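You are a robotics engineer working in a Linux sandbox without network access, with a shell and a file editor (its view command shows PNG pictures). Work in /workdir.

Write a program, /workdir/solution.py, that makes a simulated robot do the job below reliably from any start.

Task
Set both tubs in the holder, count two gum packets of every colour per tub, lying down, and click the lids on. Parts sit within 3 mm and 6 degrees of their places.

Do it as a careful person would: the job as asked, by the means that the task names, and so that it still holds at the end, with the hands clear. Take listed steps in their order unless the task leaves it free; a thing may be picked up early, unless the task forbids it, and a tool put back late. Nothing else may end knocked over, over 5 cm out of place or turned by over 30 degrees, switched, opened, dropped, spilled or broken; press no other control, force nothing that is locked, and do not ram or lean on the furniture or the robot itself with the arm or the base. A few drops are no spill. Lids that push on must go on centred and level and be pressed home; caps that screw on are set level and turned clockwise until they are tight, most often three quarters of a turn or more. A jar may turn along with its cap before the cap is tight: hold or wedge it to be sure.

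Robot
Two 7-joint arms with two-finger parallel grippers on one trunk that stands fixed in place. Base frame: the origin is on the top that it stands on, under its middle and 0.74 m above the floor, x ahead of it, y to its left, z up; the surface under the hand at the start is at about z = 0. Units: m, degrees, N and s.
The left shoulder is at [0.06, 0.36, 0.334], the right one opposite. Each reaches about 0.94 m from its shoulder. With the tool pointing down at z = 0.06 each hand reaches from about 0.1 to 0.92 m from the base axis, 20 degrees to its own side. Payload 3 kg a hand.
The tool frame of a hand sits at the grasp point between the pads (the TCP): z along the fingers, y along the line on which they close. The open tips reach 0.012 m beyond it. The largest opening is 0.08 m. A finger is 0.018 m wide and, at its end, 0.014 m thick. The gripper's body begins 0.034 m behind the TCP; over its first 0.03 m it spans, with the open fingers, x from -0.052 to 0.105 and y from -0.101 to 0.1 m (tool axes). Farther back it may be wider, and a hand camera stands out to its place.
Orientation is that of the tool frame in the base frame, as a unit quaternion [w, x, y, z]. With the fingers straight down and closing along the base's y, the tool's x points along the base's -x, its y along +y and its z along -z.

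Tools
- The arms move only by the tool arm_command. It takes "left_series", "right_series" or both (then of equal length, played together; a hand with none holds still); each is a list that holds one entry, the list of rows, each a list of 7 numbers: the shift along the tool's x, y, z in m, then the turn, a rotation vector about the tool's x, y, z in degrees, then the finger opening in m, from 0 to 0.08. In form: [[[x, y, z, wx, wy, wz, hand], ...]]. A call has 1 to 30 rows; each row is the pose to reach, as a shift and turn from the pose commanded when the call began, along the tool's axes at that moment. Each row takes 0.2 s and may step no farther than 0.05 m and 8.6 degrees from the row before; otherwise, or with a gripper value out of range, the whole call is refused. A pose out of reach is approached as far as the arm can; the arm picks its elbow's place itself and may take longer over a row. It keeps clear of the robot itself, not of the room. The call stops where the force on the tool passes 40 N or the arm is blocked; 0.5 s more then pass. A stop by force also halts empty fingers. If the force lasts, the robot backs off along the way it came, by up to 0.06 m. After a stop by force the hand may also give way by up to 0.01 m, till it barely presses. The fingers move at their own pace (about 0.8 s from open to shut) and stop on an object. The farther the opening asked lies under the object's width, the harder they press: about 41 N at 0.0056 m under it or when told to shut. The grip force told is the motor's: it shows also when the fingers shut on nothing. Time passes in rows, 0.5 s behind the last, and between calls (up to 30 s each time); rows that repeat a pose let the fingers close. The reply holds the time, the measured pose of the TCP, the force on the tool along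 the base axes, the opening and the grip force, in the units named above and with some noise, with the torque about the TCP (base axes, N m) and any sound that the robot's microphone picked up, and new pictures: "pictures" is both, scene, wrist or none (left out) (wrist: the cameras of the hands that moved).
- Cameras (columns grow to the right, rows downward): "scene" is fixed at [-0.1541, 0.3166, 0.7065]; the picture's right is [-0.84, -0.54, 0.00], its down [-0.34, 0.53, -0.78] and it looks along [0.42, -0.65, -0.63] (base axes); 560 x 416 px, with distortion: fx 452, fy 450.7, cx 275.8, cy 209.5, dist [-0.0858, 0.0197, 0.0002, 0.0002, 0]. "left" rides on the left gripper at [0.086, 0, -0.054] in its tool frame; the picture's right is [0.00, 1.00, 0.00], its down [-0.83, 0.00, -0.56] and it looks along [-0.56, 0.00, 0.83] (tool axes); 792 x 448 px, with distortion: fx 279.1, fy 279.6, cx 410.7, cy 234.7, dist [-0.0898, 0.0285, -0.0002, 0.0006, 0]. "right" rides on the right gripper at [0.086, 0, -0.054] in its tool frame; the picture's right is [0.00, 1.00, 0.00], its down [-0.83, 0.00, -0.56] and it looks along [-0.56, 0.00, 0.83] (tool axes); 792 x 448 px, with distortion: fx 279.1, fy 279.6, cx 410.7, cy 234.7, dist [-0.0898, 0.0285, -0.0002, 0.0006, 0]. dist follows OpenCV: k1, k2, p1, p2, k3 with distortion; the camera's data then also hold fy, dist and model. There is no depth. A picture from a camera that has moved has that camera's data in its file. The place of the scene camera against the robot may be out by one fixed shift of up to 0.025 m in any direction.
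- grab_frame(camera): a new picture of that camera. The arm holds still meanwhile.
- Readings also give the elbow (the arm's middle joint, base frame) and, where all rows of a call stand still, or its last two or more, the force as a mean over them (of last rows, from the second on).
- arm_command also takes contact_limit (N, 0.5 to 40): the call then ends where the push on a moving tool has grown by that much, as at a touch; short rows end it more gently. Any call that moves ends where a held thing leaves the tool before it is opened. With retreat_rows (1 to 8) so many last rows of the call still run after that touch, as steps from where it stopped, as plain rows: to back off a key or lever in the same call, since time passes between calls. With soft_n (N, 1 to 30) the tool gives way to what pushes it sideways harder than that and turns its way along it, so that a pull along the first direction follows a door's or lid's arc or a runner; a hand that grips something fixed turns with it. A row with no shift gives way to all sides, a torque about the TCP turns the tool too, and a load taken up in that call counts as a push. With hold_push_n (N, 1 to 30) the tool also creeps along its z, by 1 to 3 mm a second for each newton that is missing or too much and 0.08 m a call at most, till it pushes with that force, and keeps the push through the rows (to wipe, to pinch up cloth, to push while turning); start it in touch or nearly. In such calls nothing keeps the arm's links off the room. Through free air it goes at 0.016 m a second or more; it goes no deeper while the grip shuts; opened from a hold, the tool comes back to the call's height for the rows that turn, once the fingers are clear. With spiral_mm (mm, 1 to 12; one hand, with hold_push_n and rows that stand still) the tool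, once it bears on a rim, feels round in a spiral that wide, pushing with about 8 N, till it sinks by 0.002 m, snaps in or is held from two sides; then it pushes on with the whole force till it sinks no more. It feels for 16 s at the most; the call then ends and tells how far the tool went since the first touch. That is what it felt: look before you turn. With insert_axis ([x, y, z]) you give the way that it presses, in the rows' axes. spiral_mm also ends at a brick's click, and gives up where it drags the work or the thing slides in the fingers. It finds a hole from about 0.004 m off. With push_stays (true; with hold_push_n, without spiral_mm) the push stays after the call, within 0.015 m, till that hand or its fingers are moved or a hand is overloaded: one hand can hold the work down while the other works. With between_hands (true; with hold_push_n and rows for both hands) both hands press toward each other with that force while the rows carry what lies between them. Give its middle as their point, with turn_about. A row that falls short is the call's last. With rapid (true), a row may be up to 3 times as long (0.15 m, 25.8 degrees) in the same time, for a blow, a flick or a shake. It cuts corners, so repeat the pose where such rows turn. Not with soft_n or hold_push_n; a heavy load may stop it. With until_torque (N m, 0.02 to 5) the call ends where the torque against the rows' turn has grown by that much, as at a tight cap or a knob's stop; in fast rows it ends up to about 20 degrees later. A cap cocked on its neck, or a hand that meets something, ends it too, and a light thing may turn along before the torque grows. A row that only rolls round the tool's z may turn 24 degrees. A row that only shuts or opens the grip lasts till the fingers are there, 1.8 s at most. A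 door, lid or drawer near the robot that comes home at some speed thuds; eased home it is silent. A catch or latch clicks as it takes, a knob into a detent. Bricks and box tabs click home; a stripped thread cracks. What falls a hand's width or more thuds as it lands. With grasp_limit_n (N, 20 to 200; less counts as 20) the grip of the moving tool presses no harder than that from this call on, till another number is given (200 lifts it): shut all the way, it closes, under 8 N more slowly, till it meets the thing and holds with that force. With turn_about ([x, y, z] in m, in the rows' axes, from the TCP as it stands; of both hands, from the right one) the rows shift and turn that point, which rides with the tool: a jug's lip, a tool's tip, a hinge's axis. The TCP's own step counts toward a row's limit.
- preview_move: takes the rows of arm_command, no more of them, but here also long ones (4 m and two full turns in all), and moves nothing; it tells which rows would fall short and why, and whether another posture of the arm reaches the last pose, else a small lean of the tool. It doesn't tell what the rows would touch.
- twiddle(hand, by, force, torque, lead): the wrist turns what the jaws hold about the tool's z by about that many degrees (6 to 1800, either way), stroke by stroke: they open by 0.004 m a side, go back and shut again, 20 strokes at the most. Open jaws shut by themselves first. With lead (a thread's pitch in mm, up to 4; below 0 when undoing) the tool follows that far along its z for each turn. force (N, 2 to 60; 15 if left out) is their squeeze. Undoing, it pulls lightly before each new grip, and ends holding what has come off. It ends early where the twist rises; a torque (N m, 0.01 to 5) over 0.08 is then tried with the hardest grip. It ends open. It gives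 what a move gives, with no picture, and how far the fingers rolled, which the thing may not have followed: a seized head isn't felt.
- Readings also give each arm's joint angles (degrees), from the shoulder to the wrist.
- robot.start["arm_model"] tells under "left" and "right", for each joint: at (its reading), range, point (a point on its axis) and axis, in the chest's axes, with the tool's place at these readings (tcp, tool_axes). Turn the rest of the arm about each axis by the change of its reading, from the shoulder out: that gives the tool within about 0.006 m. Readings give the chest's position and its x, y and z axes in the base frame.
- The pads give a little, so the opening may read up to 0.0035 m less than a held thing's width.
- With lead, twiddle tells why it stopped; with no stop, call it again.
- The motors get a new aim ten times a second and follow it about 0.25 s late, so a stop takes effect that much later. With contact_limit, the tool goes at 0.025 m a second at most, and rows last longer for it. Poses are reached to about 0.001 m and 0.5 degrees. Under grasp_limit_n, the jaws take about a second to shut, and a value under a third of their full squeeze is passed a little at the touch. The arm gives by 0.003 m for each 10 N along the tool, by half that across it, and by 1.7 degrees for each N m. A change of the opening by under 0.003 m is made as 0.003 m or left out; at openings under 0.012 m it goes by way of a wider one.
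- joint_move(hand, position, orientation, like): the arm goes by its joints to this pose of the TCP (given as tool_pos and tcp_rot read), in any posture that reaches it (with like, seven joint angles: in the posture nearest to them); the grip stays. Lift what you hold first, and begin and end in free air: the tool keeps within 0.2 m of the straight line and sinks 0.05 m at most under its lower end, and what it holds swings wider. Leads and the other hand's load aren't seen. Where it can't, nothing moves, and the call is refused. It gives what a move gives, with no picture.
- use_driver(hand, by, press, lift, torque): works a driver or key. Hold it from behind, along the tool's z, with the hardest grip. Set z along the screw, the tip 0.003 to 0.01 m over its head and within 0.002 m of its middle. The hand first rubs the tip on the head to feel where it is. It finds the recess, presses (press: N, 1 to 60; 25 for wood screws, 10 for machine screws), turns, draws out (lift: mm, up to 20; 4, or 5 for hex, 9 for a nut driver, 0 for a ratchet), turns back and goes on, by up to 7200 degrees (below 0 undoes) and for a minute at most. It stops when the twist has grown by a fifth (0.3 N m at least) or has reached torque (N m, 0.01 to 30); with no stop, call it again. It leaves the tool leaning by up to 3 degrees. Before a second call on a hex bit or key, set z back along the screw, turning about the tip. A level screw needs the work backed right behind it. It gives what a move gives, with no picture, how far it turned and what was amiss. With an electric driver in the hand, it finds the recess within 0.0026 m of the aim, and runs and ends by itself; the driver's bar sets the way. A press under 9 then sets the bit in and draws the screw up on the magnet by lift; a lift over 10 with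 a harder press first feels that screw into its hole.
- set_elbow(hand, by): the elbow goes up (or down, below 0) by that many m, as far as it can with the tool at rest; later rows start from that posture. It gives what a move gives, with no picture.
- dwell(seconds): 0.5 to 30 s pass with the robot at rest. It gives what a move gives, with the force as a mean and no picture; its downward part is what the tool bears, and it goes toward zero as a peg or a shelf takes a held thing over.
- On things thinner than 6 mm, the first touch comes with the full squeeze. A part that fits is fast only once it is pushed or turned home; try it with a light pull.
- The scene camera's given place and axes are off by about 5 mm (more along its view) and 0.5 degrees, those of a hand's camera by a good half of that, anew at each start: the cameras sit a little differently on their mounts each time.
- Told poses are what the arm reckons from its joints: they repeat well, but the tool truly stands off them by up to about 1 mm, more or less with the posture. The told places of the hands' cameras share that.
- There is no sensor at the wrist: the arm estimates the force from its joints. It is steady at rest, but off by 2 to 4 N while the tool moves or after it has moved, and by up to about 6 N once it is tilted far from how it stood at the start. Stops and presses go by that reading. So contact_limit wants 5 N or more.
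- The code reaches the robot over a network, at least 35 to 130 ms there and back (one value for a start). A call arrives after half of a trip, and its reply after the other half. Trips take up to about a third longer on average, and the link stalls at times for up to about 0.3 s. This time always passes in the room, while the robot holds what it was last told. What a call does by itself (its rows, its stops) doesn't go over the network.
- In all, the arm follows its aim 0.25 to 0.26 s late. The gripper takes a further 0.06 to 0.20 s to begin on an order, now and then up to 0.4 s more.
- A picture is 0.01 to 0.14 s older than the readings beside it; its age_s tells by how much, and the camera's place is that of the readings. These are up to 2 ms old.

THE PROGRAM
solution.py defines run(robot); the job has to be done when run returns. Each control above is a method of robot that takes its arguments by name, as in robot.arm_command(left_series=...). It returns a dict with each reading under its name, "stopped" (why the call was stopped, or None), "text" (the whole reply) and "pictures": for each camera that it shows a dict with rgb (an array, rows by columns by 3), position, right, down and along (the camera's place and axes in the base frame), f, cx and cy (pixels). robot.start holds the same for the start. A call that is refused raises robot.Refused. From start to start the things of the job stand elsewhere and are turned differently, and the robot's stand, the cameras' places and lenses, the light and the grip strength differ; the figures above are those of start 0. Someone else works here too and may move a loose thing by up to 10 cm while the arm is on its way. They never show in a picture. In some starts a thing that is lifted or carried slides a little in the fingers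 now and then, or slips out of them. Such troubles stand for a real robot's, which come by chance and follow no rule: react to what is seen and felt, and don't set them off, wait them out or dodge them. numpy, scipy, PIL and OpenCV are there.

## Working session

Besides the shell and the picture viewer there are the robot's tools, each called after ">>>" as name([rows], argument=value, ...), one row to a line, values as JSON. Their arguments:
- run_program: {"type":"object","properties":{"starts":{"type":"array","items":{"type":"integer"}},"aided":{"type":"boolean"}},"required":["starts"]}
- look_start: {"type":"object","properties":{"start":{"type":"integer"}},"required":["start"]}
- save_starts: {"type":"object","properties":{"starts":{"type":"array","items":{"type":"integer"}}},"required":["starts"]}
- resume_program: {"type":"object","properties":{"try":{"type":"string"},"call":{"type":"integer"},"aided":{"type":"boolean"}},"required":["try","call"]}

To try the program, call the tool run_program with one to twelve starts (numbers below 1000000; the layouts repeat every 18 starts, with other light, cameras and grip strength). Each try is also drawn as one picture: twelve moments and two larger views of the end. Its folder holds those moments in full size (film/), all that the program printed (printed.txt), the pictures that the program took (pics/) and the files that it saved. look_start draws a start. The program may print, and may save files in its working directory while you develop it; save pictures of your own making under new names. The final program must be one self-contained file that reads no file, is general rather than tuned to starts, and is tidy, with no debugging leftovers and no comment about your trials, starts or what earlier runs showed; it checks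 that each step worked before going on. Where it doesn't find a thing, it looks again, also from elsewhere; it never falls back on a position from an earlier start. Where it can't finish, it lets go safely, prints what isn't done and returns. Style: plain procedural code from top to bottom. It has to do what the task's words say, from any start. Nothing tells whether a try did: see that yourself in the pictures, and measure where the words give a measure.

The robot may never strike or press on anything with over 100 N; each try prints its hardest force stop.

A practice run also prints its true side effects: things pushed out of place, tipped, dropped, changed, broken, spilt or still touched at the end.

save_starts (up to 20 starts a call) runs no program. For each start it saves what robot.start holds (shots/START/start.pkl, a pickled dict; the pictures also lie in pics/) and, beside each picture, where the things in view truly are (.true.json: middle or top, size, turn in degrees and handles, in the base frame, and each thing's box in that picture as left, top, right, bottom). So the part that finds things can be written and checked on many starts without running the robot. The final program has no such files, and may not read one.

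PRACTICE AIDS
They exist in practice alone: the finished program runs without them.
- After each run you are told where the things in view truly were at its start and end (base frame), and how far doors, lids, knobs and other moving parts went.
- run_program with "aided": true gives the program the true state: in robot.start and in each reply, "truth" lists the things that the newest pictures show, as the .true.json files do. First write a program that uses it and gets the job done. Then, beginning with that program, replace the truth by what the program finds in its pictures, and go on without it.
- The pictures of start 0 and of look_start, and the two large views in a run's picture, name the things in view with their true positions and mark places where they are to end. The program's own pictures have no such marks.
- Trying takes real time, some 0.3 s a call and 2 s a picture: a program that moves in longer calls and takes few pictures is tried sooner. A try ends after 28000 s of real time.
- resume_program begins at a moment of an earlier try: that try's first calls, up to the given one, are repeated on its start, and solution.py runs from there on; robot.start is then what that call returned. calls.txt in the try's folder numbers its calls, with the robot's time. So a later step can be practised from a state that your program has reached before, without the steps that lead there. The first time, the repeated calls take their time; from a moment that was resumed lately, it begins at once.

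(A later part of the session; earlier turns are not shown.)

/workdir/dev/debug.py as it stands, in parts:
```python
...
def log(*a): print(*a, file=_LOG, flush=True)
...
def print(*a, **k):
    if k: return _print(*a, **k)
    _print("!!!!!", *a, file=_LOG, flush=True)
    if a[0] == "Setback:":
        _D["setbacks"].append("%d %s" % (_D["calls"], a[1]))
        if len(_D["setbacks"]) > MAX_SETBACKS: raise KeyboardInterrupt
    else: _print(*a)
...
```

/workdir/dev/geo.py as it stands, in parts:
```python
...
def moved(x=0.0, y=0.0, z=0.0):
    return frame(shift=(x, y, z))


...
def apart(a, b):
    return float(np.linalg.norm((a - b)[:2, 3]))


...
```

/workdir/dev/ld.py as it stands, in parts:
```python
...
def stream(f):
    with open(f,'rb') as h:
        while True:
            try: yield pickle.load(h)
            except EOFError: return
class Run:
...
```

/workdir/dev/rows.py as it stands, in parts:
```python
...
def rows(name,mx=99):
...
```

>>> run_program(starts=[144,145,146,147,148,149,150,151,152,157,159,160], aided=true)

```text
start 144: the program ran to its end; ended at 1078 s after 574 calls; force stops 0; side effects: none; picture: runs/018_start144/film.png
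truly, at the start (base frame, m): thick gum packet middle [0.167, -0.552, 0.019], turned 23.0 degrees; thick gum packet middle [0.185, -0.594, 0.019], turned 23.0 degrees; thick gum packet middle [0.313, -0.121, 0.019], turned -1.0 degrees; thick gum packet middle [0.392, -0.03, 0.019], turned -1.0 degrees; thick gum packet middle [0.391, -0.076, 0.019], turned -1.0 degrees; thick gum packet middle [0.391, -0.122, 0.019], turned -1.0 degrees; thick gum packet middle [0.315, 0.017, 0.019], turned -1.0 degrees; thick gum packet middle [0.314, -0.029, 0.019], turned -1.0 degrees; clear gum tub middle [0.418, -0.436, 0.033], turned 5.0 degrees; thick gum packet middle [0.222, -0.679, 0.019], turned 23.0 degrees; thick gum packet middle [0.294, -0.648, 0.019], turned 23.0 degrees; thick gum packet middle [0.239, -0.521, 0.019], turned 23.0 degrees; thick gum packet middle [0.257, -0.563, 0.019], turned 23.0 degrees; thick gum packet middle [0.204, -0.637, 0.019], turned 23.0 degrees; thick gum packet middle [0.275, -0.606, 0.019], turned 23.0 degrees; thick gum packet middle [0.313, -0.075, 0.019], turned -1.0 degrees
truly, at the end (base frame, m): clear gum tub middle [0.321, -0.277, 0.041], turned 90.0 degrees; thick gum packet middle [0.321, -0.377, 0.023], turned 0.0 degrees; thick gum packet middle [0.32, -0.397, 0.023], turned -1.0 degrees; thick gum packet middle [0.32, -0.389, 0.023], turned 0.0 degrees; thick gum packet middle [0.32, -0.299, 0.023], turned -179.0 degrees; thick gum packet middle [0.322, -0.406, 0.023], turned 0.0 degrees; clear gum tub middle [0.321, -0.382, 0.041], turned -90.0 degrees; thick gum packet middle [0.322, -0.27, 0.023], turned 179.0 degrees; thick gum packet middle [0.322, -0.291, 0.023], turned -179.0 degrees; thick gum packet middle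 [0.323, -0.283, 0.023], turned -180.0 degrees; thick gum packet middle [0.321, -0.414, 0.023], turned 0.0 degrees; red tub lid middle [0.321, -0.382, 0.076], turned -90.0 degrees; red tub lid middle [0.321, -0.277, 0.076], turned -90.0 degrees; wooden gum rack middle [0.226, -0.593, 0.007], turned -67.0 degrees
Both tubs are filled and closed.
calls 574 pics 114 real 1221s cpu 98s setbacks 0 []

start 145: the program ran to its end; ended at 1008 s after 596 calls; force stops 0; side effects: none; picture: runs/018_start145/film.png
truly, at the start (base frame, m): clear gum tub middle [0.426, 0.146, 0.033], turned -165.0 degrees; thick gum packet middle [0.256, -0.291, 0.019], turned 36.0 degrees; thick gum packet middle [0.283, -0.328, 0.019], turned 36.0 degrees; thick gum packet middle [0.226, 0.19, 0.019], turned 2.0 degrees; thick gum packet middle [0.3, 0.285, 0.019], turned 2.0 degrees; thick gum packet middle [0.302, 0.239, 0.019], turned 2.0 degrees; thick gum packet middle [0.304, 0.193, 0.019], turned 2.0 degrees; thick gum packet middle [0.221, 0.328, 0.019], turned 2.0 degrees; thick gum packet middle [0.222, 0.282, 0.019], turned 2.0 degrees; clear gum tub middle [0.495, -0.058, 0.033], turned -81.0 degrees; thick gum packet middle [0.338, -0.402, 0.019], turned 36.0 degrees; thick gum packet middle [0.401, -0.356, 0.019], turned 36.0 degrees; thick gum packet middle [0.319, -0.245, 0.019], turned 36.0 degrees; thick gum packet middle [0.346, -0.282, 0.019], turned 36.0 degrees; thick gum packet middle [0.311, -0.365, 0.019], turned 36.0 degrees; thick gum packet middle [0.373, -0.319, 0.019], turned 36.0 degrees
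truly, at the end (base frame, m): clear gum tub middle [0.321, -0.082, 0.041], turned 90.0 degrees; thick gum packet middle [0.322, 0.04, 0.021], turned 0.0 degrees; thick gum packet middle [0.321, 0.022, 0.028], turned 0.0 degrees; thick gum packet middle [0.322, -0.077, 0.023], turned 180.0 degrees; thick gum packet middle [0.321, 0.007, 0.023], turned 0.0 degrees; clear gum tub middle [0.321, 0.023, 0.041], turned 90.0 degrees; thick gum packet middle [0.322, 0.055, 0.023], turned 0.0 degrees; thick gum packet middle [0.321, -0.088, 0.023], turned 0.0 degrees; thick gum packet middle [0.322, -0.097, 0.023], turned -180.0 degrees; red tub lid middle [0.321, -0.082, 0.076], turned 90.0 degrees; red tub lid middle [0.321, 0.023, 0.076], turned -90.0 degrees
Both tubs are filled and closed.
calls 596 pics 109 real 1107s cpu 39s setbacks 0 []

start 146: the program ran to its end; ended at 926 s after 525 calls; force stops 0; side effects: none; picture: runs/018_start146/film.png
truly, at the start (base frame, m): clear gum tub middle [0.524, 0.272, 0.033], turned 173.0 degrees; thick gum packet middle [0.33, -0.245, 0.019], turned -36.0 degrees; thick gum packet middle [0.303, -0.282, 0.019], turned -36.0 degrees; thick gum packet middle [0.239, 0.216, 0.019], turned -11.0 degrees; thick gum packet middle [0.334, 0.29, 0.019], turned -11.0 degrees; thick gum packet middle [0.325, 0.245, 0.019], turned -11.0 degrees; thick gum packet middle [0.316, 0.2, 0.019], turned -11.0 degrees; thick gum packet middle [0.266, 0.351, 0.019], turned -11.0 degrees; thick gum packet middle [0.257, 0.306, 0.019], turned -11.0 degrees; clear gum tub middle [0.428, -0.064, 0.033], turned 151.0 degrees; thick gum packet middle [0.25, -0.357, 0.019], turned -36.0 degrees; thick gum packet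 middle [0.313, -0.402, 0.019], turned -36.0 degrees; thick gum packet middle [0.394, -0.29, 0.019], turned -36.0 degrees; thick gum packet middle [0.367, -0.327, 0.019], turned -36.0 degrees; thick gum packet middle [0.277, -0.319, 0.019], turned -36.0 degrees; thick gum packet middle [0.34, -0.365, 0.019], turned -36.0 degrees
truly, at the end (base frame, m): clear gum tub middle [0.321, 0.022, 0.041], turned 90.0 degrees; thick gum packet middle [0.323, 0.054, 0.023], turned 180.0 degrees; thick gum packet middle [0.323, 0.046, 0.023], turned 180.0 degrees; thick gum packet middle [0.319, -0.075, 0.023], turned -179.0 degrees; thick gum packet middle [0.32, -0.105, 0.023], turned 0.0 degrees; thick gum packet middle [0.319, -0.113, 0.023], turned -180.0 degrees; clear gum tub middle [0.32, -0.081, 0.041], turned -90.0 degrees; thick gum packet middle [0.322, -0.088, 0.023], turned 180.0 degrees; thick gum packet middle [0.323, -0.096, 0.023], turned -180.0 degrees; red tub lid middle [0.321, 0.022, 0.076], turned 90.0 degrees; red tub lid middle [0.32, -0.081, 0.076], turned -90.0 degrees
Both tubs are filled and closed.
calls 525 pics 104 real 1027s cpu 35s setbacks 0 []

start 147: the program ran to its end; ended at 990 s after 555 calls; force stops 0; side effects: none; picture: runs/018_start147/film.png
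truly, at the start (base frame, m): clear gum tub middle [0.062, 0.151, 0.033], turned -113.0 degrees; thick gum packet middle [0.396, -0.075, 0.019], turned 2.0 degrees; thick gum packet middle [0.398, -0.121, 0.019], turned 2.0 degrees; thick gum packet middle [0.308, 0.259, 0.019], turned -2.0 degrees; thick gum packet middle [0.388, 0.349, 0.019], turned -2.0 degrees; thick gum packet middle [0.387, 0.303, 0.019], turned -2.0 degrees; thick gum packet middle [0.386, 0.257, 0.019], turned -2.0 degrees; thick gum packet middle [0.312, 0.397, 0.019], turned -2.0 degrees; thick gum packet middle [0.31, 0.351, 0.019], turned -2.0 degrees; clear gum tub middle [0.204, -0.35, 0.033], turned -12.0 degrees; thick gum packet middle [0.401, -0.213, 0.019], turned 2.0 degrees; thick gum packet middle [0.479, -0.21, 0.019], turned 2.0 degrees; thick gum packet middle [0.474, -0.072, 0.019], turned 2.0 degrees; thick gum packet middle [0.476, -0.118, 0.019], turned 2.0 degrees; thick gum packet middle [0.399, -0.167, 0.019], turned 2.0 degrees; thick gum packet middle [0.477, -0.164, 0.019], turned 2.0 degrees
truly, at the end (base frame, m): clear gum tub middle [0.321, 0.123, 0.041], turned 90.0 degrees; thick gum packet middle [0.321, 0.147, 0.023], turned 0.0 degrees; thick gum packet middle [0.32, 0.155, 0.023], turned 0.0 degrees; thick gum packet middle [0.322, 0.129, 0.023], turned -180.0 degrees; thick gum packet middle [0.319, 0.139, 0.023], turned 180.0 degrees; thick gum packet middle [0.319, 0.118, 0.023], turned -1.0 degrees; thick gum packet middle [0.319, 0.107, 0.023], turned 180.0 degrees; thick gum packet middle [0.32, 0.091, 0.023], turned 0.0 degrees; thick gum packet middle [0.321, 0.099, 0.023], turned 0.0 degrees; clear gum tub middle [0.32, 0.018, 0.041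], turned 90.0 degrees; thick gum packet middle [0.321, 0.042, 0.023], turned 0.0 degrees; thick gum packet middle [0.322, 0.05, 0.023], turned 180.0 degrees; thick gum packet middle [0.322, 0.023, 0.023], turned 180.0 degrees; thick gum packet middle [0.321, 0.034, 0.023], turned 180.0 degrees; thick gum packet middle [0.321, 0.013, 0.023], turned 0.0 degrees; thick gum packet middle [0.322, 0.002, 0.023], turned 180.0 degrees
Both tubs are filled and closed.
calls 555 pics 107 real 1065s cpu 40s setbacks 1 ['106 a tub has been moved']

start 148: the program ran to its end; ended at 938 s after 553 calls; force stops 0; side effects: none; picture: runs/018_start148/film.png
truly, at the start (base frame, m): clear gum tub middle [0.588, 0.257, 0.033], turned 28.0 degrees; thick gum packet middle [0.294, -0.197, 0.019], turned -13.0 degrees; thick gum packet middle [0.283, -0.242, 0.019], turned -13.0 degrees; thick gum packet middle [0.297, 0.225, 0.019], turned -29.0 degrees; thick gum packet middle [0.274, 0.185, 0.019], turned -29.0 degrees; thick gum packet middle [0.252, 0.145, 0.019], turned -29.0 degrees; thick gum packet middle [0.251, 0.303, 0.019], turned -29.0 degrees; thick gum packet middle [0.228, 0.263, 0.019], turned -29.0 degrees; clear gum tub middle [0.416, 0.022, 0.033], turned -107.0 degrees; thick gum packet middle [0.262, -0.332, 0.019], turned -13.0 degrees; thick gum packet middle [0.338, -0.349, 0.019], turned -13.0 degrees; thick gum packet middle [0.369, -0.215, 0.019], turned -13.0 degrees; thick gum packet middle [0.359, -0.26, 0.019], turned -13.0 degrees; thick gum packet middle [0.273, -0.287, 0.019], turned -13.0 degrees; thick gum packet middle [0.349, -0.305, 0.019], turned -13.0 degrees; thick gum packet middle [0.206, 0.223, 0.019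], turned -29.0 degrees
truly, at the end (base frame, m): clear gum tub middle [0.32, -0.082, 0.041], turned 90.0 degrees; thick gum packet middle [0.323, -0.05, 0.023], turned 0.0 degrees; thick gum packet middle [0.318, 0.021, 0.016], turned -1.0 degrees; thick gum packet middle [0.32, -0.003, 0.023], turned 0.0 degrees; thick gum packet middle [0.319, -0.011, 0.023], turned 0.0 degrees; clear gum tub middle [0.32, 0.021, 0.041], turned -90.0 degrees; thick gum packet middle [0.319, -0.058, 0.023], turned 180.0 degrees; thick gum packet middle [0.319, 0.037, 0.023], turned -180.0 degrees; thick gum packet middle [0.321, 0.015, 0.031], turned -1.0 degrees; thick gum packet middle [0.319, 0.005, 0.023], turned 180.0 degrees; red tub lid middle [0.32, -0.082, 0.076], turned -90.0 degrees; red tub lid middle [0.32, 0.021, 0.076], turned 90.0 degrees
Both tubs are filled and closed.
calls 553 pics 109 real 1040s cpu 35s setbacks 1 ['477 the lid is not in the left hand']

start 149: the program ran to its end; ended at 1014 s after 561 calls; force stops 0; side effects: none; picture: runs/018_start149/film.png
truly, at the start (base frame, m): clear gum tub middle [0.362, 0.022, 0.033], turned -7.0 degrees; thick gum packet middle [0.208, -0.215, 0.019], turned -10.0 degrees; thick gum packet middle [0.2, -0.261, 0.019], turned -10.0 degrees; thick gum packet middle [0.254, 0.156, 0.019], turned 1.0 degrees; thick gum packet middle [0.331, 0.249, 0.019], turned 1.0 degrees; thick gum packet middle [0.331, 0.203, 0.019], turned 1.0 degrees; thick gum packet middle [0.332, 0.157, 0.019], turned 1.0 degrees; thick gum packet middle [0.252, 0.294, 0.019], turned 1.0 degrees; thick gum packet middle [0.253, 0.248, 0.019], turned 1.0 degrees; clear gum tub middle [0.473, -0.271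, 0.033], turned -84.0 degrees; thick gum packet middle [0.184, -0.351, 0.019], turned -10.0 degrees; thick gum packet middle [0.261, -0.365, 0.019], turned -10.0 degrees; thick gum packet middle [0.285, -0.229, 0.019], turned -10.0 degrees; thick gum packet middle [0.277, -0.274, 0.019], turned -10.0 degrees; thick gum packet middle [0.192, -0.306, 0.019], turned -10.0 degrees; thick gum packet middle [0.269, -0.319, 0.019], turned -10.0 degrees
truly, at the end (base frame, m): clear gum tub middle [0.27, 0.023, 0.041], turned -90.0 degrees; thick gum packet middle [0.27, -0.058, 0.023], turned 0.0 degrees; thick gum packet middle [0.268, 0.055, 0.023], turned 0.0 degrees; thick gum packet middle [0.268, 0.029, 0.023], turned -180.0 degrees; thick gum packet middle [0.271, -0.076, 0.023], turned 0.0 degrees; thick gum packet middle [0.271, -0.087, 0.023], turned 180.0 degrees; thick gum packet middle [0.27, -0.098, 0.023], turned 180.0 degrees; thick gum packet middle [0.27, -0.001, 0.023], turned 0.0 degrees; thick gum packet middle [0.269, -0.106, 0.023], turned 180.0 degrees; clear gum tub middle [0.271, -0.082, 0.041], turned -90.0 degrees; thick gum packet middle [0.271, 0.046, 0.023], turned -180.0 degrees; thick gum packet middle [0.268, -0.05, 0.023], turned 0.0 degrees; thick gum packet middle [0.272, 0.038, 0.023], turned -180.0 degrees; thick gum packet middle [0.272, -0.067, 0.023], turned 180.0 degrees; thick gum packet middle [0.271, 0.018, 0.023], turned -179.0 degrees; thick gum packet middle [0.273, 0.007, 0.023], turned 180.0 degrees
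Both tubs are filled and closed.
calls 561 pics 116 real 1109s cpu 41s setbacks 2 ['58 a tub is not where it was', '88 the left hand was held up']

start 150: the program ran to its end; ended at 1232 s after 697 calls; force stops 1, the hardest at 40 N; side effects: none; picture: runs/018_start150/film.png
truly, at the start (base frame, m): clear gum tub middle [0.441, -0.207, 0.033], turned -133.0 degrees; thick gum packet middle [0.162, -0.574, 0.019], turned 37.0 degrees; thick gum packet middle [0.189, -0.611, 0.019], turned 37.0 degrees; thick gum packet middle [0.143, -0.211, 0.019], turned -25.0 degrees; thick gum packet middle [0.252, -0.161, 0.019], turned -25.0 degrees; thick gum packet middle [0.233, -0.202, 0.019], turned -25.0 degrees; thick gum packet middle [0.213, -0.244, 0.019], turned -25.0 degrees; thick gum packet middle [0.201, -0.086, 0.019], turned -25.0 degrees; thick gum packet middle [0.182, -0.127, 0.019], turned -25.0 degrees; clear gum tub middle [0.417, -0.377, 0.033], turned -3.0 degrees; thick gum packet middle [0.244, -0.685, 0.019], turned 37.0 degrees; thick gum packet middle [0.307, -0.638, 0.019], turned 37.0 degrees; thick gum packet middle [0.224, -0.528, 0.019], turned 37.0 degrees; thick gum packet middle [0.252, -0.565, 0.019], turned 37.0 degrees; thick gum packet middle [0.217, -0.648, 0.019], turned 37.0 degrees; thick gum packet middle [0.279, -0.602, 0.019], turned 37.0 degrees
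truly, at the end (base frame, m): clear gum tub middle [0.321, -0.277, 0.047], turned -90.0 degrees; thick gum packet middle [0.324, -0.252, 0.032], turned 180.0 degrees; thick gum packet middle [0.323, -0.244, 0.034], turned 180.0 degrees; thick gum packet middle [0.32, -0.283, 0.035], turned 180.0 degrees; thick gum packet middle [0.318, -0.389, 0.016], turned -2.0 degrees; thick gum packet middle [0.319, -0.397, 0.031], turned 0.0 degrees; thick gum packet middle [0.318, -0.364, 0.024], turned 0.0 degrees; thick gum packet middle [0.319, -0.406, 0.023], turned -180.0 degrees; thick gum packet middle [0.32, -0.306, 0.023], turned 180.0 degrees; clear gum tub middle [0.319, -0.382, 0.041], turned -90.0 degrees; thick gum packet middle [0.322, -0.365, 0.016], turned -1.0 degrees; thick gum packet middle [0.322, -0.35, 0.023], turned 0.0 degrees; thick gum packet middle [0.323, -0.27, 0.023], turned -3.0 degrees; thick gum packet middle [0.317, -0.381, 0.029], turned 0.0 degrees; thick gum packet middle [0.318, -0.39, 0.041], turned -180.0 degrees; thick gum packet middle [0.321, -0.29, 0.026], turned 0.0 degrees
Not done: a purple packet is missing from a tub; a lid is not on
calls 697 pics 130 real 1462s cpu 89s setbacks 10 ['314 the purple is not in the left hand', '371 a purple is lost', '514 the left hand was held up', '645 no purple can be reached']

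start 151: the program ran to its end; ended at 1054 s after 618 calls; force stops 0; side effects: none; picture: runs/018_start151/film.png
truly, at the start (base frame, m): clear gum tub middle [0.408, -0.415, 0.033], turned 99.0 degrees; thick gum packet middle [0.231, -0.575, 0.019], turned -26.0 degrees; thick gum packet middle [0.211, -0.616, 0.019], turned -26.0 degrees; thick gum packet middle [0.263, -0.259, 0.019], turned 24.0 degrees; thick gum packet middle [0.298, -0.143, 0.019], turned 24.0 degrees; thick gum packet middle [0.316, -0.185, 0.019], turned 24.0 degrees; thick gum packet middle [0.335, -0.227, 0.019], turned 24.0 degrees; thick gum packet middle [0.208, -0.132, 0.019], turned 24.0 degrees; thick gum packet middle [0.226, -0.174, 0.019], turned 24.0 degrees; clear gum tub middle [0.45, -0.664, 0.033], turned -17.0 degrees; thick gum packet middle [0.171, -0.699, 0.019], turned -26.0 degrees; thick gum packet middle [0.241, -0.733, 0.019], turned -26.0 degrees; thick gum packet middle [0.302, -0.609, 0.019], turned -26.0 degrees; thick gum packet middle [0.281, -0.65, 0.019], turned -26.0 degrees; thick gum packet middle [0.191, -0.657, 0.019], turned -26.0 degrees; thick gum packet middle [0.261, -0.692, 0.019], turned -26.0 degrees
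truly, at the end (base frame, m): clear gum tub middle [0.321, -0.378, 0.041], turned 90.0 degrees; thick gum packet middle [0.32, -0.459, 0.023], turned 0.0 degrees; thick gum packet middle [0.322, -0.451, 0.023], turned 0.0 degrees; thick gum packet middle [0.321, -0.404, 0.024], turned 0.0 degrees; thick gum packet middle [0.321, -0.514, 0.023], turned 0.0 degrees; clear gum tub middle [0.32, -0.483, 0.041], turned -90.0 degrees; thick gum packet middle [0.321, -0.477, 0.023], turned 0.0 degrees; thick gum packet middle [0.319, -0.467, 0.023], turned 0.0 degrees; thick gum packet middle [0.321, -0.49, 0.023], turned 0.0 degrees; thick gum packet middle [0.321, -0.498, 0.023], turned 0.0 degrees; thick gum packet middle [0.321, -0.506, 0.023], turned 0.0 degrees; red tub lid middle [0.321, -0.378, 0.076], turned 90.0 degrees; red tub lid middle [0.32, -0.483, 0.076], turned -90.0 degrees; wooden gum rack middle [0.236, -0.651, 0.007], turned -117.0 degrees
Both tubs are filled and closed.
calls 618 pics 106 real 1182s cpu 40s setbacks 3 ['108 the tub does not go into its pocket', '294 the left hand was held up', '300 the left hand was held up']

start 152: the program ran to its end; ended at 944 s after 522 calls; force stops 0; side effects: none; picture: runs/018_start152/film.png
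truly, at the start (base frame, m): clear gum tub middle [0.45, -0.51, 0.033], turned -120.0 degrees; thick gum packet middle [0.132, -0.622, 0.019], turned 36.0 degrees; thick gum packet middle [0.159, -0.659, 0.019], turned 36.0 degrees; thick gum packet middle [0.194, -0.269, 0.019], turned 21.0 degrees; thick gum packet middle [0.233, -0.155, 0.019], turned 21.0 degrees; thick gum packet middle [0.25, -0.198, 0.019], turned 21.0 degrees; thick gum packet middle [0.266, -0.241, 0.019], turned 21.0 degrees; clear gum tub middle [0.41, -0.668, 0.033], turned -77.0 degrees; thick gum packet middle [0.213, -0.733, 0.019], turned 36.0 degrees; thick gum packet middle [0.276, -0.687, 0.019], turned 36.0 degrees; thick gum packet middle [0.195, -0.576, 0.019], turned 36.0 degrees; thick gum packet middle [0.222, -0.613, 0.019], turned 36.0 degrees; thick gum packet middle [0.186, -0.696, 0.019], turned 36.0 degrees; thick gum packet middle [0.249, -0.65, 0.019], turned 36.0 degrees; thick gum packet middle [0.177, -0.226, 0.019], turned 21.0 degrees; thick gum packet middle [0.217, -0.112, 0.019], turned 21.0 degrees
truly, at the end (base frame, m): clear gum tub middle [0.321, -0.378, 0.041], turned 90.0 degrees; thick gum packet middle [0.32, -0.457, 0.023], turned 180.0 degrees; thick gum packet middle [0.32, -0.449, 0.023], turned 180.0 degrees; clear gum tub middle [0.321, -0.481, 0.041], turned -90.0 degrees; thick gum packet middle [0.321, -0.477, 0.023], turned -179.0 degrees; thick gum packet middle [0.322, -0.465, 0.023], turned 180.0 degrees; thick gum packet middle [0.32, -0.487, 0.023], turned 1.0 degrees; thick gum packet middle [0.321, -0.401, 0.023], turned 0.0 degrees; thick gum packet middle [0.319, -0.409, 0.023], turned 0.0 degrees; red tub lid middle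 [0.321, -0.378, 0.076], turned 89.0 degrees; wooden gum rack middle [0.203, -0.652, 0.007], turned -52.0 degrees
Both tubs are filled and closed.
calls 522 pics 105 real 1042s cpu 54s setbacks 0 []

start 157: the program ran to its end; ended at 1040 s after 562 calls; force stops 0; side effects: none; picture: runs/018_start157/film.png
truly, at the start (base frame, m): clear gum tub middle [0.397, -0.192, 0.033], turned 92.0 degrees; thick gum packet middle [0.205, -0.413, 0.019], turned -20.0 degrees; thick gum packet middle [0.189, -0.456, 0.019], turned -20.0 degrees; thick gum packet middle [0.309, 0.062, 0.019], turned 37.0 degrees; thick gum packet middle [0.337, 0.026, 0.019], turned 37.0 degrees; thick gum packet middle [0.158, -0.543, 0.019], turned -20.0 degrees; thick gum packet middle [0.231, -0.569, 0.019], turned -20.0 degrees; thick gum packet middle [0.278, -0.439, 0.019], turned -20.0 degrees; thick gum packet middle [0.262, -0.483, 0.019], turned -20.0 degrees; thick gum packet middle [0.173, -0.5, 0.019], turned -20.0 degrees; thick gum packet middle [0.247, -0.526, 0.019], turned -20.0 degrees; red tub lid middle [0.527, -0.019, 0.008], turned 4.0 degrees; red tub lid middle [0.372, -0.626, 0.008], turned 90.0 degrees; gum tub leaflet middle [0.558, -0.287, 0.133], turned -94.0 degrees; wooden gum rack middle [0.218, -0.491, 0.007], turned -110.0 degrees; wooden peg rest middle [0.42, 0.29, 0.011], turned -90.0 degrees
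truly, at the end (base frame, m): clear gum tub middle [0.321, -0.177, 0.041], turned -90.0 degrees; thick gum packet middle [0.322, -0.259, 0.023], turned -2.0 degrees; thick gum packet middle [0.322, -0.314, 0.023], turned 180.0 degrees; clear gum tub middle [0.32, -0.282, 0.041], turned 90.0 degrees; thick gum packet middle [0.32, -0.251, 0.023], turned -1.0 degrees; thick gum packet middle [0.32, -0.267, 0.023], turned -2.0 degrees; red tub lid middle [0.32, -0.282, 0.076], turned -91.0 degrees; red tub lid middle [0.321, -0.177, 0.076], turned -90.0 degrees
Both tubs are filled and closed.
calls 562 pics 116 real 1242s cpu 147s setbacks 0 []

start 159: the program ran to its end; ended at 949 s after 553 calls; force stops 0; side effects: none; picture: runs/018_start159/film.png
truly, at the start (base frame, m): clear gum tub middle [0.363, -0.13, 0.033], turned 8.0 degrees; thick gum packet middle [0.264, -0.286, 0.019], turned -32.0 degrees; thick gum packet middle [0.239, -0.325, 0.019], turned -32.0 degrees; thick gum packet middle [0.154, 0.117, 0.019], turned 13.0 degrees; thick gum packet middle [0.209, 0.224, 0.019], turned 13.0 degrees; thick gum packet middle [0.22, 0.179, 0.019], turned 13.0 degrees; thick gum packet middle [0.23, 0.134, 0.019], turned 13.0 degrees; thick gum packet middle [0.123, 0.251, 0.019], turned 13.0 degrees; thick gum packet middle [0.133, 0.206, 0.019], turned 13.0 degrees; clear gum tub middle [0.13, -0.123, 0.033], turned 1.0 degrees; thick gum packet middle [0.191, -0.404, 0.019], turned -32.0 degrees; thick gum packet middle [0.258, -0.444, 0.019], turned -32.0 degrees; thick gum packet middle [0.33, -0.327, 0.019], turned -32.0 degrees; thick gum packet middle [0.306, -0.366, 0.019], turned -32.0 degrees; thick gum packet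 middle [0.215, -0.364, 0.019], turned -32.0 degrees; thick gum packet middle [0.282, -0.405, 0.019], turned -32.0 degrees
truly, at the end (base frame, m): clear gum tub middle [0.271, -0.028, 0.041], turned -90.0 degrees; thick gum packet middle [0.27, -0.147, 0.023], turned 0.0 degrees; clear gum tub middle [0.271, -0.131, 0.041], turned 90.0 degrees; thick gum packet middle [0.274, -0.004, 0.023], turned 0.0 degrees; thick gum packet middle [0.272, 0.004, 0.023], turned 180.0 degrees; thick gum packet middle [0.271, -0.125, 0.023], turned 0.0 degrees; thick gum packet middle [0.27, -0.136, 0.023], turned 0.0 degrees; thick gum packet middle [0.272, -0.163, 0.023], turned 0.0 degrees; thick gum packet middle [0.271, -0.155, 0.023], turned 0.0 degrees; red tub lid middle [0.271, -0.028, 0.076], turned 90.0 degrees; red tub lid middle [0.271, -0.131, 0.076], turned 90.0 degrees; black tree stand middle [0.275, 0.76, 0.077], turned -90.0 degrees; lollipop middle [0.24, 0.622, 0.053], turned -16.0 degrees; lollipop middle [0.241, 0.568, 0.053], turned 21.0 degrees
Both tubs are filled and closed.
calls 553 pics 110 real 1109s cpu 62s setbacks 0 []

start 160: the program ran to its end; ended at 1038 s after 578 calls; force stops 0; side effects: none; picture: runs/018_start160/film.png
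truly, at the start (base frame, m): clear gum tub middle [0.335, 0.05, 0.033], turned -150.0 degrees; thick gum packet middle [0.202, -0.238, 0.019], turned 8.0 degrees; thick gum packet middle [0.208, -0.284, 0.019], turned 8.0 degrees; thick gum packet middle [0.103, 0.114, 0.019], turned -3.0 degrees; thick gum packet middle [0.183, 0.156, 0.019], turned -3.0 degrees; thick gum packet middle [0.181, 0.11, 0.019], turned -3.0 degrees; thick gum packet middle [0.11, 0.252, 0.019], turned -3.0 degrees; thick gum packet middle [0.108, 0.206, 0.019], turned -3.0 degrees; clear gum tub middle [0.347, -0.134, 0.033], turned -131.0 degrees; thick gum packet middle [0.22, -0.375, 0.019], turned 8.0 degrees; thick gum packet middle [0.297, -0.365, 0.019], turned 8.0 degrees; thick gum packet middle [0.279, -0.228, 0.019], turned 8.0 degrees; thick gum packet middle [0.285, -0.274, 0.019], turned 8.0 degrees; thick gum packet middle [0.214, -0.33, 0.019], turned 8.0 degrees; thick gum packet middle [0.291, -0.319, 0.019], turned 8.0 degrees; thick gum packet middle [0.105, 0.16, 0.019], turned -3.0 degrees
truly, at the end (base frame, m): clear gum tub middle [0.219, -0.133, 0.041], turned -90.0 degrees; thick gum packet middle [0.221, -0.021, 0.023], turned 1.0 degrees; thick gum packet middle [0.221, -0.043, 0.023], turned 0.0 degrees; thick gum packet middle [0.22, -0.164, 0.023], turned 0.0 degrees; clear gum tub middle [0.22, -0.029, 0.041], turned -90.0 degrees; thick gum packet middle [0.22, -0.101, 0.023], turned 0.0 degrees; thick gum packet middle [0.219, -0.033, 0.023], turned -180.0 degrees; red tub lid middle [0.219, -0.133, 0.076], turned -90.0 degrees; red tub lid middle [0.22, -0.029, 0.076], turned -90.0 degrees
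Both tubs are filled and closed.
calls 578 pics 115 real 1139s cpu 57s setbacks 1 ['510 there is no room at the lid']
```

```bash
cd /workdir; cat > dev/rows2.py <<'EOF'
exec(open('/workdir/dev/ld.py').read())
"""rows2.py glob: for each release, the new state of the tub if it isn't a clean row"""
for d in sorted(glob.glob('/workdir/runs/'+sys.argv[1])):
    R=Run(d.split('/')[-1]); out=[]; bad=set()
    for i,m in R.meta.items():
        if m['who'][1]=='add_packet' and not m['load']:
            tr=R.rec[i][2].get('truth') or []
            tubs=[t for t in tr if t['name'].endswith('tub') and apart(moved(*t['centre']),m['tool'])<0.03]
            if not tubs: continue
            c=np.array(tubs[0]['centre']); P=sorted([((np.array(t['centre'])-c)*1000).tolist()+[t['tilt']] for t in tr if 'packet' in t['name'] and norm(np.array(t['centre'])[:2]-c[:2])<0.04],key=lambda p:-p[1])
            ok=all(abs(p[3]-90)<4 and p[2]<-16 for p in P) and tubs[0]['tilt']<2
            key=round(c[1]*10)
            if not ok and (key not in bad or len(sys.argv)>2):
                bad.add(key); print(d[-3:],i,m['hand'][0],'tub tilt',tubs[0]['tilt'],' '.join('%.0f%s'%(p[1],'' if abs(p[3]-90)<3 and p[2]<-16 else '(t%d z%.0f)'%(p[3],p[2]+41-12.5)) for p in P))
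EOF
python3 dev/rows2.py '018*'; grep "!!!!!" runs/018_start150/log.txt | cut -c1-80; dev/lg 018_start150 306 316 190
```

```text
145 242 r tub tilt 10 33(t100 z16) 18(t157 z12) 3(t19 z8) -13(t100 z8) -20(t80 z6)
148 467 l tub tilt 0 32 24 16 0(t180 z4) -6(t90 z18) -16 -24 -32
150 207 l tub tilt 10 35(t100 z16) 24(t100 z14) 3(t170 z4) -18(t66 z8)
150 537 l tub tilt 10 34(t80 z16) 25(t80 z14) 1(t170 z4) -29(t80 z4)
151 218 l tub tilt 11 35(t101 z17) 27(t101 z14) 18(t101 z14)
!!!!! Setback: the purple is not in the left hand
!!!!! Setback: a purple is lost
!!!!! Setback: the left hand was held up
!!!!! Setback: no purple can be reached
!!!!! Setback: no purple can be reached
!!!!! Setback: no purple can be reached
!!!!! Setback: no purple can be reached
!!!!! Setback: no purple can be reached
!!!!! Setback: no purple can be reached
!!!!! Setback: no purple can be reached
!!!!! Not done: a purple packet is missing from a tub; a lid is not on
306 t534 feel_down<add_packet l [0.3197, -0.3787, 0.0536] F [0.4, 0.9, 2.0] op 0.007 [67, 69, 8, 49, -9, 64, 74]  STOP r4 touch ar': '1, the hardest at 40 N'}
307 t535 feel_down<add_packet l [0.32, -0.3767, 0.0598] F [-0.6, 0.7, -0.4] op 0.007 [67, 68, 8, 51, -9, 64, 74]   {'stops so far': '1, the hardest at 40 N'}
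308 t536 feel_down<add_packet l [0.3196, -0.3841, 0.0588] F [-0.1, 4.2, 0.8] op 0.007 [66, 67, 9, 53, -9, 60, 73]   {'stops so far': '1, the hardest at 40 N'}
309 t537 feel_down<add_packet l [0.3205, -0.3839, 0.0526] F [0.4, 3.4, 1.9] op 0.007 [66, 68, 9, 53, -9, 59, 73]  STOP r4 touch ar': '1, the hardest at 40 N'}
310 t538 feel_down<add_packet l [0.3202, -0.385, 0.0578] F [-0.5, 1.9, -1.5] op 0.007 [66, 68, 9, 52, -9, 60, 73]   {'stops so far': '1, the hardest at 40 N'}
311 t539 feel_down<add_packet l [0.3201, -0.3869, 0.0587] F [-0.8, 5.7, 0.7] op 0.007 [66, 67, 9, 52, -9, 59, 73]   {'stops so far': '1, the hardest at 40 N'}
312 t540 feel_down<add_packet l [0.3206, -0.3862, 0.0548] F [-1.1, 6.3, 2.8] op 0.007 [66, 68, 9, 53, -9, 59, 73]  STOP r3 touch ar': '1, the hardest at 40 N'}
313 t541 feel_down<add_packet l [0.3195, -0.3895, 0.0604] F [0.0, 3.4, 1.0] op 0.0071 [66, 67, 9, 52, -9, 59, 73]   {'stops so far': '1, the hardest at 40 N'}
314 t542 feel_down<add_packet l [0.3189, -0.3917, 0.0603] F [0.4, 1.1, 0.6] op 0.0 [66, 67, 9, 54, -9, 57, 73]  STOP r2 the held thing left the tool; the commanded pose is now the measured o
!!!!! Setback: the purple is not in the left hand
315 t543 rise<keep_trying l [0.3186, -0.3915, 0.1494] F [-0.3, -0.2, 0.6] op 0.0 [66, 58, 9, 56, -8, 63, 73]   {'stops so far': '1, the hardest at 40 N'}
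===== add_packet
===== find_again
316 t544 hop<travel joint l [0.3184, -0.391, 0.2184] F [-0.9, 1.0, -1.1] op 0.0 [67, 54, 7, 53, -5, 70, 72] like-off 1  {'stops so far': '1, the hardest at 40 N'}
```

```bash
cd /workdir; cat > dev/tubtrace.py <<'EOF'
exec(open('/workdir/dev/ld.py').read())
def trace(name,a,b):
    rec=list(stream(glob.glob('/workdir/runs/'+name)[0]+'/rec.pkl')); print('##',name)
    for i in range(a,b+1):
        n,kw,r=rec[i]
        if isinstance(r,str): continue
        h=kw.get('hand') or ('left' if 'left_series' in kw else 'right'); p=np.array(r[h+'_tool_pos']); w,*v=r[h+'_tcp_rot']; z=Rotation.from_quat([*v,w]).as_matrix()[:,2]
        tr=r.get('truth') or []; tubs=[t for t in tr if t['name'].endswith('tub') and norm(np.array(t['centre'][:2])-p[:2])<0.04]
        if not tubs: continue
        c=np.array(tubs[0]['centre']); P=sorted([((np.array(t['centre'])-c*(1,1,0))*1000).tolist()+[t['tilt']] for t in tr if 'packet' in t['name'] and norm(np.array(t['centre'])[:2]-c[:2])<0.04],key=lambda p:-p[1])
        print(i,h[0],'tool %.1f %.1f z%.1f lean %.1f %.1f'%(*(p-c*(1,1,0))*1000,*np.degrees(z[:2])),'F',r[h+'_ft_force'],'op %.1f'%(r[h+'_opening']*1000),'S' if r['stopped'] else '','| tub',c[1:]*1000,tubs[0]['tilt'],'|',' '.join('%.0f%s'%(p[1],'' if abs(p[3]-90)<3 and p[2]<25 else '(t%d z%.0f)'%(p[3],p[2])) for p in P))
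if __name__=='__main__':
    for k in range(1,len(sys.argv),3): trace(sys.argv[k],int(sys.argv[k+1]),int(sys.argv[k+2]))
EOF
python3 dev/tubtrace.py 018_start151 209 218 018_start150 197 207 018_start145 232 242 018_start148 450 467
```

```text
## 018_start151
209 l tool -0.2 -5.8 z89.6 lean -0.1 -1.8 F [3.5, 2.5, 1.2] op 6.9  | tub [-377.   41.] 0 | 27 19 5
210 l tool -0.2 -5.6 z67.2 lean -0.1 -1.7 F [0.1, 3.2, 2.1] op 6.9  | tub [-377.   41.] 0 | 27 19 5
211 l tool 0.4 -4.7 z67.5 lean -0.1 -1.8 F [-0.1, 2.7, 2.0] op 6.9  | tub [-377.   41.] 0 | 27 19 5
212 l tool 0.1 -5.5 z47.0 lean -0.1 -1.8 F [0.7, 2.6, 0.9] op 6.9  | tub [-377.   41.] 0 | 27 19 5
213 l tool -0.3 6.6 z47.8 lean -0.3 3.1 F [1.7, 0.9, -1.5] op 6.9  | tub [-377.   41.] 0 | 32 24 16
214 l tool 0.0 -7.7 z47.1 lean -0.2 -2.5 F [1.6, 1.8, -0.9] op 6.9  | tub [-377.   41.] 0 | 32 24 16
215 l tool 0.0 -5.5 z45.0 lean -0.1 -1.7 F [1.9, 0.7, 0.4] op 6.9  | tub [-377.   41.] 0 | 32 24 16
216 l tool -0.1 -6.4 z45.8 lean -0.1 -1.8 F [2.1, -0.8, 1.0] op 10.9  | tub [-377.   41.] 0 | 32 25 17
217 l tool -0.5 -6.2 z124.9 lean -0.2 -0.0 F [2.9, 2.5, 0.6] op 11.9  | tub [-372.   47.] 11 | 35(t101 z35) 27(t101 z33) 18(t101 z32)
218 l tool -0.4 -6.4 z125.2 lean -0.2 -0.0 F [3.0, 2.4, 0.7] op 28.1  | tub [-372.   47.] 11 | 35(t101 z35) 27(t101 z33) 18(t101 z32)
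## 018_start150
197 l tool 1.4 0.9 z124.6 lean -0.1 -0.1 F [-1.1, 2.1, -0.1] op 7.3  | tub [-382.   41.] 0 | 32 24 16 1(t91 z109)
198 l tool 0.7 3.6 z111.8 lean 0.2 2.1 F [-0.8, 0.5, 0.9] op 7.3  | tub [-382.   41.] 0 | 32 24 16 4(t88 z96)
199 l tool 0.7 3.9 z89.8 lean 0.2 2.1 F [-0.8, 1.2, 1.1] op 7.3  | tub [-382.   41.] 0 | 32 24 16 4(t88 z74)
200 l tool 0.9 3.9 z68.3 lean 0.2 1.9 F [0.2, 1.0, 1.0] op 7.3  | tub [-382.   41.] 0 | 32 24 16 4(t88 z52)
201 l tool 0.7 2.9 z68.1 lean 0.2 1.9 F [0.7, 1.3, 0.3] op 7.3  | tub [-382.   41.] 0 | 32 24 16 3(t88 z52)
202 l tool 0.7 3.4 z47.7 lean 0.2 1.9 F [-0.2, 1.2, 2.3] op 7.3  | tub [-382.   41.] 0 | 32 24 16 4(t88 z32)
203 l tool 0.5 -7.9 z48.2 lean 0.2 -2.7 F [-1.1, 2.3, -0.5] op 7.3  | tub [-382.   41.] 0 | 32 24 16 -9(t93 z32)
204 l tool 0.1 -5.8 z45.3 lean 0.1 -1.6 F [-0.2, 0.4, 1.6] op 7.3  | tub [-382.   41.] 0 | 32 24 16 -7(t92 z29)
205 l tool 0.1 -5.9 z45.5 lean 0.1 -1.7 F [-0.2, 0.1, 2.1] op 10.9  | tub [-382.   42.] 1 | 33 25 17 -7
206 l tool -0.8 -3.2 z125.1 lean -0.1 0.0 F [-0.8, 1.0, -0.9] op 12.4  | tub [-380.   47.] 10 | 35(t100 z34) 24(t100 z32) 3(t170 z22) -18(t66 z26)
207 l tool -0.7 -3.3 z125.1 lean -0.1 0.0 F [-0.2, 0.8, 0.1] op 28.3  | tub [-380.   47.] 10 | 35(t100 z34) 24(t100 z32) 3(t170 z22) -18(t66 z26)
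## 018_start145
232 r tool 0.2 -0.7 z125.1 lean -0.1 0.2 F [0.0, 0.4, -0.5] op 7.1  | tub [22. 41.] 0 | 32 24 16 -1(t91 z108) -6
233 r tool 0.5 4.1 z111.3 lean 0.2 1.6 F [0.9, 0.1, -0.8] op 7.1  | tub [22. 41.] 0 | 32 24 16 4(t93 z94) -6
234 r tool 0.8 3.9 z89.4 lean 0.3 1.5 F [0.4, -0.6, 0.3] op 7.1  | tub [22. 41.] 0 | 32 24 16 4(t93 z73) -6
235 r tool 0.9 4.1 z67.5 lean 0.2 1.5 F [-0.2, -1.3, -1.1] op 7.1  | tub [22. 41.] 0 | 32 24 16 5(t93 z51) -6
236 r tool 0.3 2.8 z67.5 lean 0.3 1.6 F [0.2, -0.9, -0.2] op 7.1  | tub [22. 41.] 0 | 32 24 16 3(t93 z51) -6
237 r tool 0.3 3.2 z47.2 lean 0.2 1.6 F [-0.8, -0.2, -0.4] op 7.1  | tub [22. 41.] 0 | 32 24 16 4(t93 z30) -6
238 r tool 1.1 -8.1 z47.5 lean 0.2 -2.9 F [0.8, -0.8, -0.5] op 7.1  | tub [22. 41.] 0 | 32 24 16 -9(t88 z31) -17
239 r tool -0.2 -5.1 z44.8 lean 0.0 -2.4 F [0.5, -0.8, 0.2] op 7.1  | tub [22. 41.] 0 | 32 24 16 -6(t88 z28) -17
240 r tool 0.8 -6.3 z45.0 lean -0.2 -2.1 F [0.6, -1.1, 0.1] op 10.5  | tub [23. 41.] 0 | 32 25 17 -7 -20
241 r tool 0.9 -1.5 z125.6 lean 0.2 -0.5 F [0.0, -0.1, 0.5] op 11.9  | tub [23. 47.] 10 | 33(t100 z34) 18(t157 z30) 3(t19 z27) -13(t100 z26) -20(t80 z25)
242 r tool 0.8 -1.5 z125.4 lean 0.2 -0.5 F [0.0, -0.1, 0.5] op 27.9  | tub [23. 47.] 10 | 33(t100 z34) 18(t157 z30) 3(t19 z27) -13(t100 z26) -20(t80 z25)
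## 018_start148
454 l tool -1.3 -0.2 z125.5 lean 0.0 -0.2 F [0.1, -2.7, 1.0] op 7.0  | tub [21. 41.] 0 | 32 24 13 4 -1(t90 z108) -15 -24 -32
455 l tool -1.2 -0.4 z125.1 lean -0.1 -0.1 F [0.4, -2.2, 0.8] op 7.0  | tub [21. 41.] 0 | 32 24 13 4 -1(t90 z108) -15 -24 -32
456 l tool -1.8 -2.8 z111.3 lean 0.1 -2.4 F [-0.3, -2.1, 0.0] op 7.0  | tub [21. 41.] 0 | 32 24 13 4 -4(t87 z95) -15 -24 -32
457 l tool -1.3 -3.1 z89.2 lean 0.1 -2.4 F [-2.6, -2.4, 0.1] op 7.0  | tub [21. 41.] 0 | 32 24 13 4 -4(t87 z72) -15 -24 -32
458 l tool -1.5 -3.0 z67.2 lean 0.1 -2.4 F [-1.1, -0.3, 0.8] op 7.0  | tub [21. 41.] 0 | 32 24 13 4 -4(t87 z50) -15 -24 -32
459 l tool -1.1 -2.2 z67.4 lean 0.1 -2.4 F [-1.5, 0.0, 0.9] op 7.0  | tub [21. 41.] 0 | 32 24 13 4 -3(t87 z50) -15 -24 -32
460 l tool -1.2 -4.7 z58.6 lean 0.1 -2.3 F [0.8, -2.1, 0.1] op 7.0 S | tub [23. 41.] 0 | 32 24 16 0(t180 z16) -6(t87 z42) -16 -24 -32
461 l tool -1.6 -3.9 z65.0 lean 0.2 -2.4 F [-0.8, -1.2, -0.4] op 7.0  | tub [23. 41.] 0 | 32 24 16 0(t180 z16) -5(t87 z48) -16 -24 -32
462 l tool -0.9 -2.7 z64.6 lean 0.1 -2.4 F [-0.6, -1.9, -0.9] op 7.0  | tub [23. 41.] 0 | 32 24 16 0(t180 z16) -4(t87 z48) -16 -24 -32
463 l tool -1.3 -3.7 z47.7 lean 0.1 -2.4 F [-2.4, -0.8, 1.2] op 7.0  | tub [23. 41.] 0 | 32 24 16 0(t180 z16) -5(t87 z31) -16 -24 -32
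464 l tool -0.7 -3.9 z47.2 lean 0.2 -2.4 F [-3.1, -0.4, 5.1] op 7.0  | tub [23. 41.] 0 | 32 24 16 0(t180 z16) -5(t87 z30) -16 -24 -32
465 l tool -0.7 -3.0 z47.5 lean 0.1 -2.4 F [-1.5, -1.0, 1.1] op 12.0  | tub [22. 41.] 0 | 32 24 16 0(t180 z16) -6(t90 z31) -16 -24 -32
466 l tool -1.0 2.1 z125.1 lean -0.2 -0.2 F [0.5, -1.9, 0.6] op 12.0  | tub [22. 41.] 0 | 32 24 16 0(t180 z16) -6(t90 z31) -16 -24 -32
467 l tool -0.9 2.2 z125.0 lean -0.2 -0.2 F [0.3, -1.8, 0.6] op 27.9  | tub [22. 41.] 0 | 32 24 16 0(t180 z16) -6(t90 z31) -16 -24 -32
```

```bash
cd /workdir; cat > /tmp/q.py <<'EOF'
exec(open('/workdir/dev/ld.py').read())
import re
for d in sorted(glob.glob('runs/017*')):
    rec=list(stream(d+'/rec.pkl')); n=0; rows=[]
    for l in open(d+'/log.txt'):
        m=re.match(r'(\d+) ',l)
        if m: n=int(m[1])
        if l.startswith('## drop'):
            _,_,h,bad=l.split(); S=[]
            for i in range(n-3,n+1):
                _,kw,r=rec[i]; hd='left' if 'left_series' in kw else 'right'; p=np.array(r[hd+'_tool_pos']); w,*v=r[hd+'_tcp_rot']; Rm=Rotation.from_quat([*v,w]).as_matrix()
                c=[t for t in r.get('truth') or [] if 'packet' in t['name'] and norm(np.array(t['centre'])-p)<0.045]
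                if c: t=min(c,key=lambda t:norm(t['centre']-p)); q=(t['centre']-p)@Rm*1000; S.append((q[0],q[1],t['centre'][2]*1000,t['tilt'],r[hd+'_gripper_force'],np.degrees(Rm[2,1]),np.degrees(Rm[2,0])))
            if len(S)==4: rows.append((float(h),bad=='True',np.array(S)))
    print(d,len(rows))
    for h,b,S in rows:
        if b: print('  BAD',h,'held',S[0].round(1),'after',S[1,:4].round(0),S[2,:4].round(0))
    for h in (6,8.5,11.5,14.5):
        A=np.array([S for hh,b,S in rows if hh==h and not b])
        if len(A): print('  ',h,len(A),'held tilt',np.unique(A[:,0,3],return_counts=True),'dy rms %.2f max %.1f'%(np.std(A[:,1,1]-A[:,0,1]),abs(A[:,1,1]-A[:,0,1]).max()),'force %.0f'%A[:,0,4].mean())
EOF
python3 /tmp/q.py
```

```text
runs/017_start10 206
  BAD 14.5 held [ 0.2  0.2 25.  88.  21.1  0.1 -0.1] after [  0. -14.   4. 180.] [ -0. -14.   4. 180.]
  BAD 8.5 held [-6.9 -0.4 19.  89.  21.3  0.1  0.1] after [ -7.  14.   4. 180.] [ -7.  14.   4. 180.]
  BAD 11.5 held [-3.1  0.5 21.  90.  21.1 -0.1 -0.1] after [ -4.  18.   4. 180.] [ -3.  17.   4. 180.]
  BAD 8.5 held [-0.6 -1.1 19.  90.  21.  -0.1 -0.1] after [ -1. -11.   4.   0.] [ -1. -11.   4.   0.]
  BAD 14.5 held [-0.1  0.5 24.  89.  20.7 -0.3  0. ] after [-0. 11.  4.  0.] [ 0. 11.  4.  0.]
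  BAD 8.5 held [ 7.2  0.4 19.  90.  21.   0.1 -7.9] after [  9.  11.   4. 180.] [  8.  12.   4. 180.]
  BAD 8.5 held [ 0.8  0.7 19.  89.  20.2 -0.2  0.1] after [ -0.  16.   4. 180.] [ -1.  16.   4. 180.]
   6 53 held tilt (array([88., 89., 90., 91.]), array([ 1,  8, 37,  7])) dy rms 0.52 max 2.1 force 21
   8.5 52 held tilt (array([88., 89., 90., 91.]), array([ 1,  2, 45,  4])) dy rms 0.66 max 3.0 force 21
   11.5 45 held tilt (array([89., 90., 91.]), array([ 4, 40,  1])) dy rms 0.79 max 4.9 force 21
   14.5 49 held tilt (array([88., 89., 90., 91.]), array([ 1,  5, 37,  6])) dy rms 0.34 max 1.1 force 21
runs/017_start13 48
  BAD 11.5 held [-0.4 -0.1 22.  90.  32.8  0.2  0. ] after [ -0. -10.   4.   0.] [  0. -10.   4.   0.]
   6 16 held tilt (array([90.]), array([16])) dy rms 0.56 max 2.0 force 34
   8.5 7 held tilt (array([90., 91.]), array([6, 1])) dy rms 0.54 max 1.0 force 34
   11.5 13 held tilt (array([88., 89., 90.]), array([ 1,  1, 11])) dy rms 0.27 max 1.0 force 34
   14.5 11 held tilt (array([89., 90., 91.]), array([1, 8, 2])) dy rms 0.70 max 2.1 force 34
runs/017_start2 117
  BAD 14.5 held [-6.5  0.2 22.  90.  23.4 -0.2  0. ] after [-8. 13.  4.  0.] [-7. 13.  4.  0.]
   6 25 held tilt (array([90., 91.]), array([22,  3])) dy rms 0.57 max 2.0 force 24
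   8.5 28 held tilt (array([90., 91.]), array([26,  2])) dy rms 0.58 max 2.1 force 24
   11.5 27 held tilt (array([90., 91.]), array([25,  2])) dy rms 1.30 max 6.0 force 24
   14.5 36 held tilt (array([89., 90., 91.]), array([ 5, 28,  3])) dy rms 0.25 max 1.0 force 24
runs/017_start6 135
   6 32 held tilt (array([88., 89., 90., 91.]), array([ 1,  1, 28,  2])) dy rms 0.65 max 2.1 force 31
   8.5 34 held tilt (array([89., 90., 91.]), array([ 2, 29,  3])) dy rms 0.96 max 2.1 force 31
   11.5 41 held tilt (array([89., 90., 91.]), array([ 2, 35,  4])) dy rms 0.85 max 4.0 force 31
   14.5 28 held tilt (array([89., 90., 91.]), array([ 3, 22,  3])) dy rms 0.29 max 1.0 force 31
```

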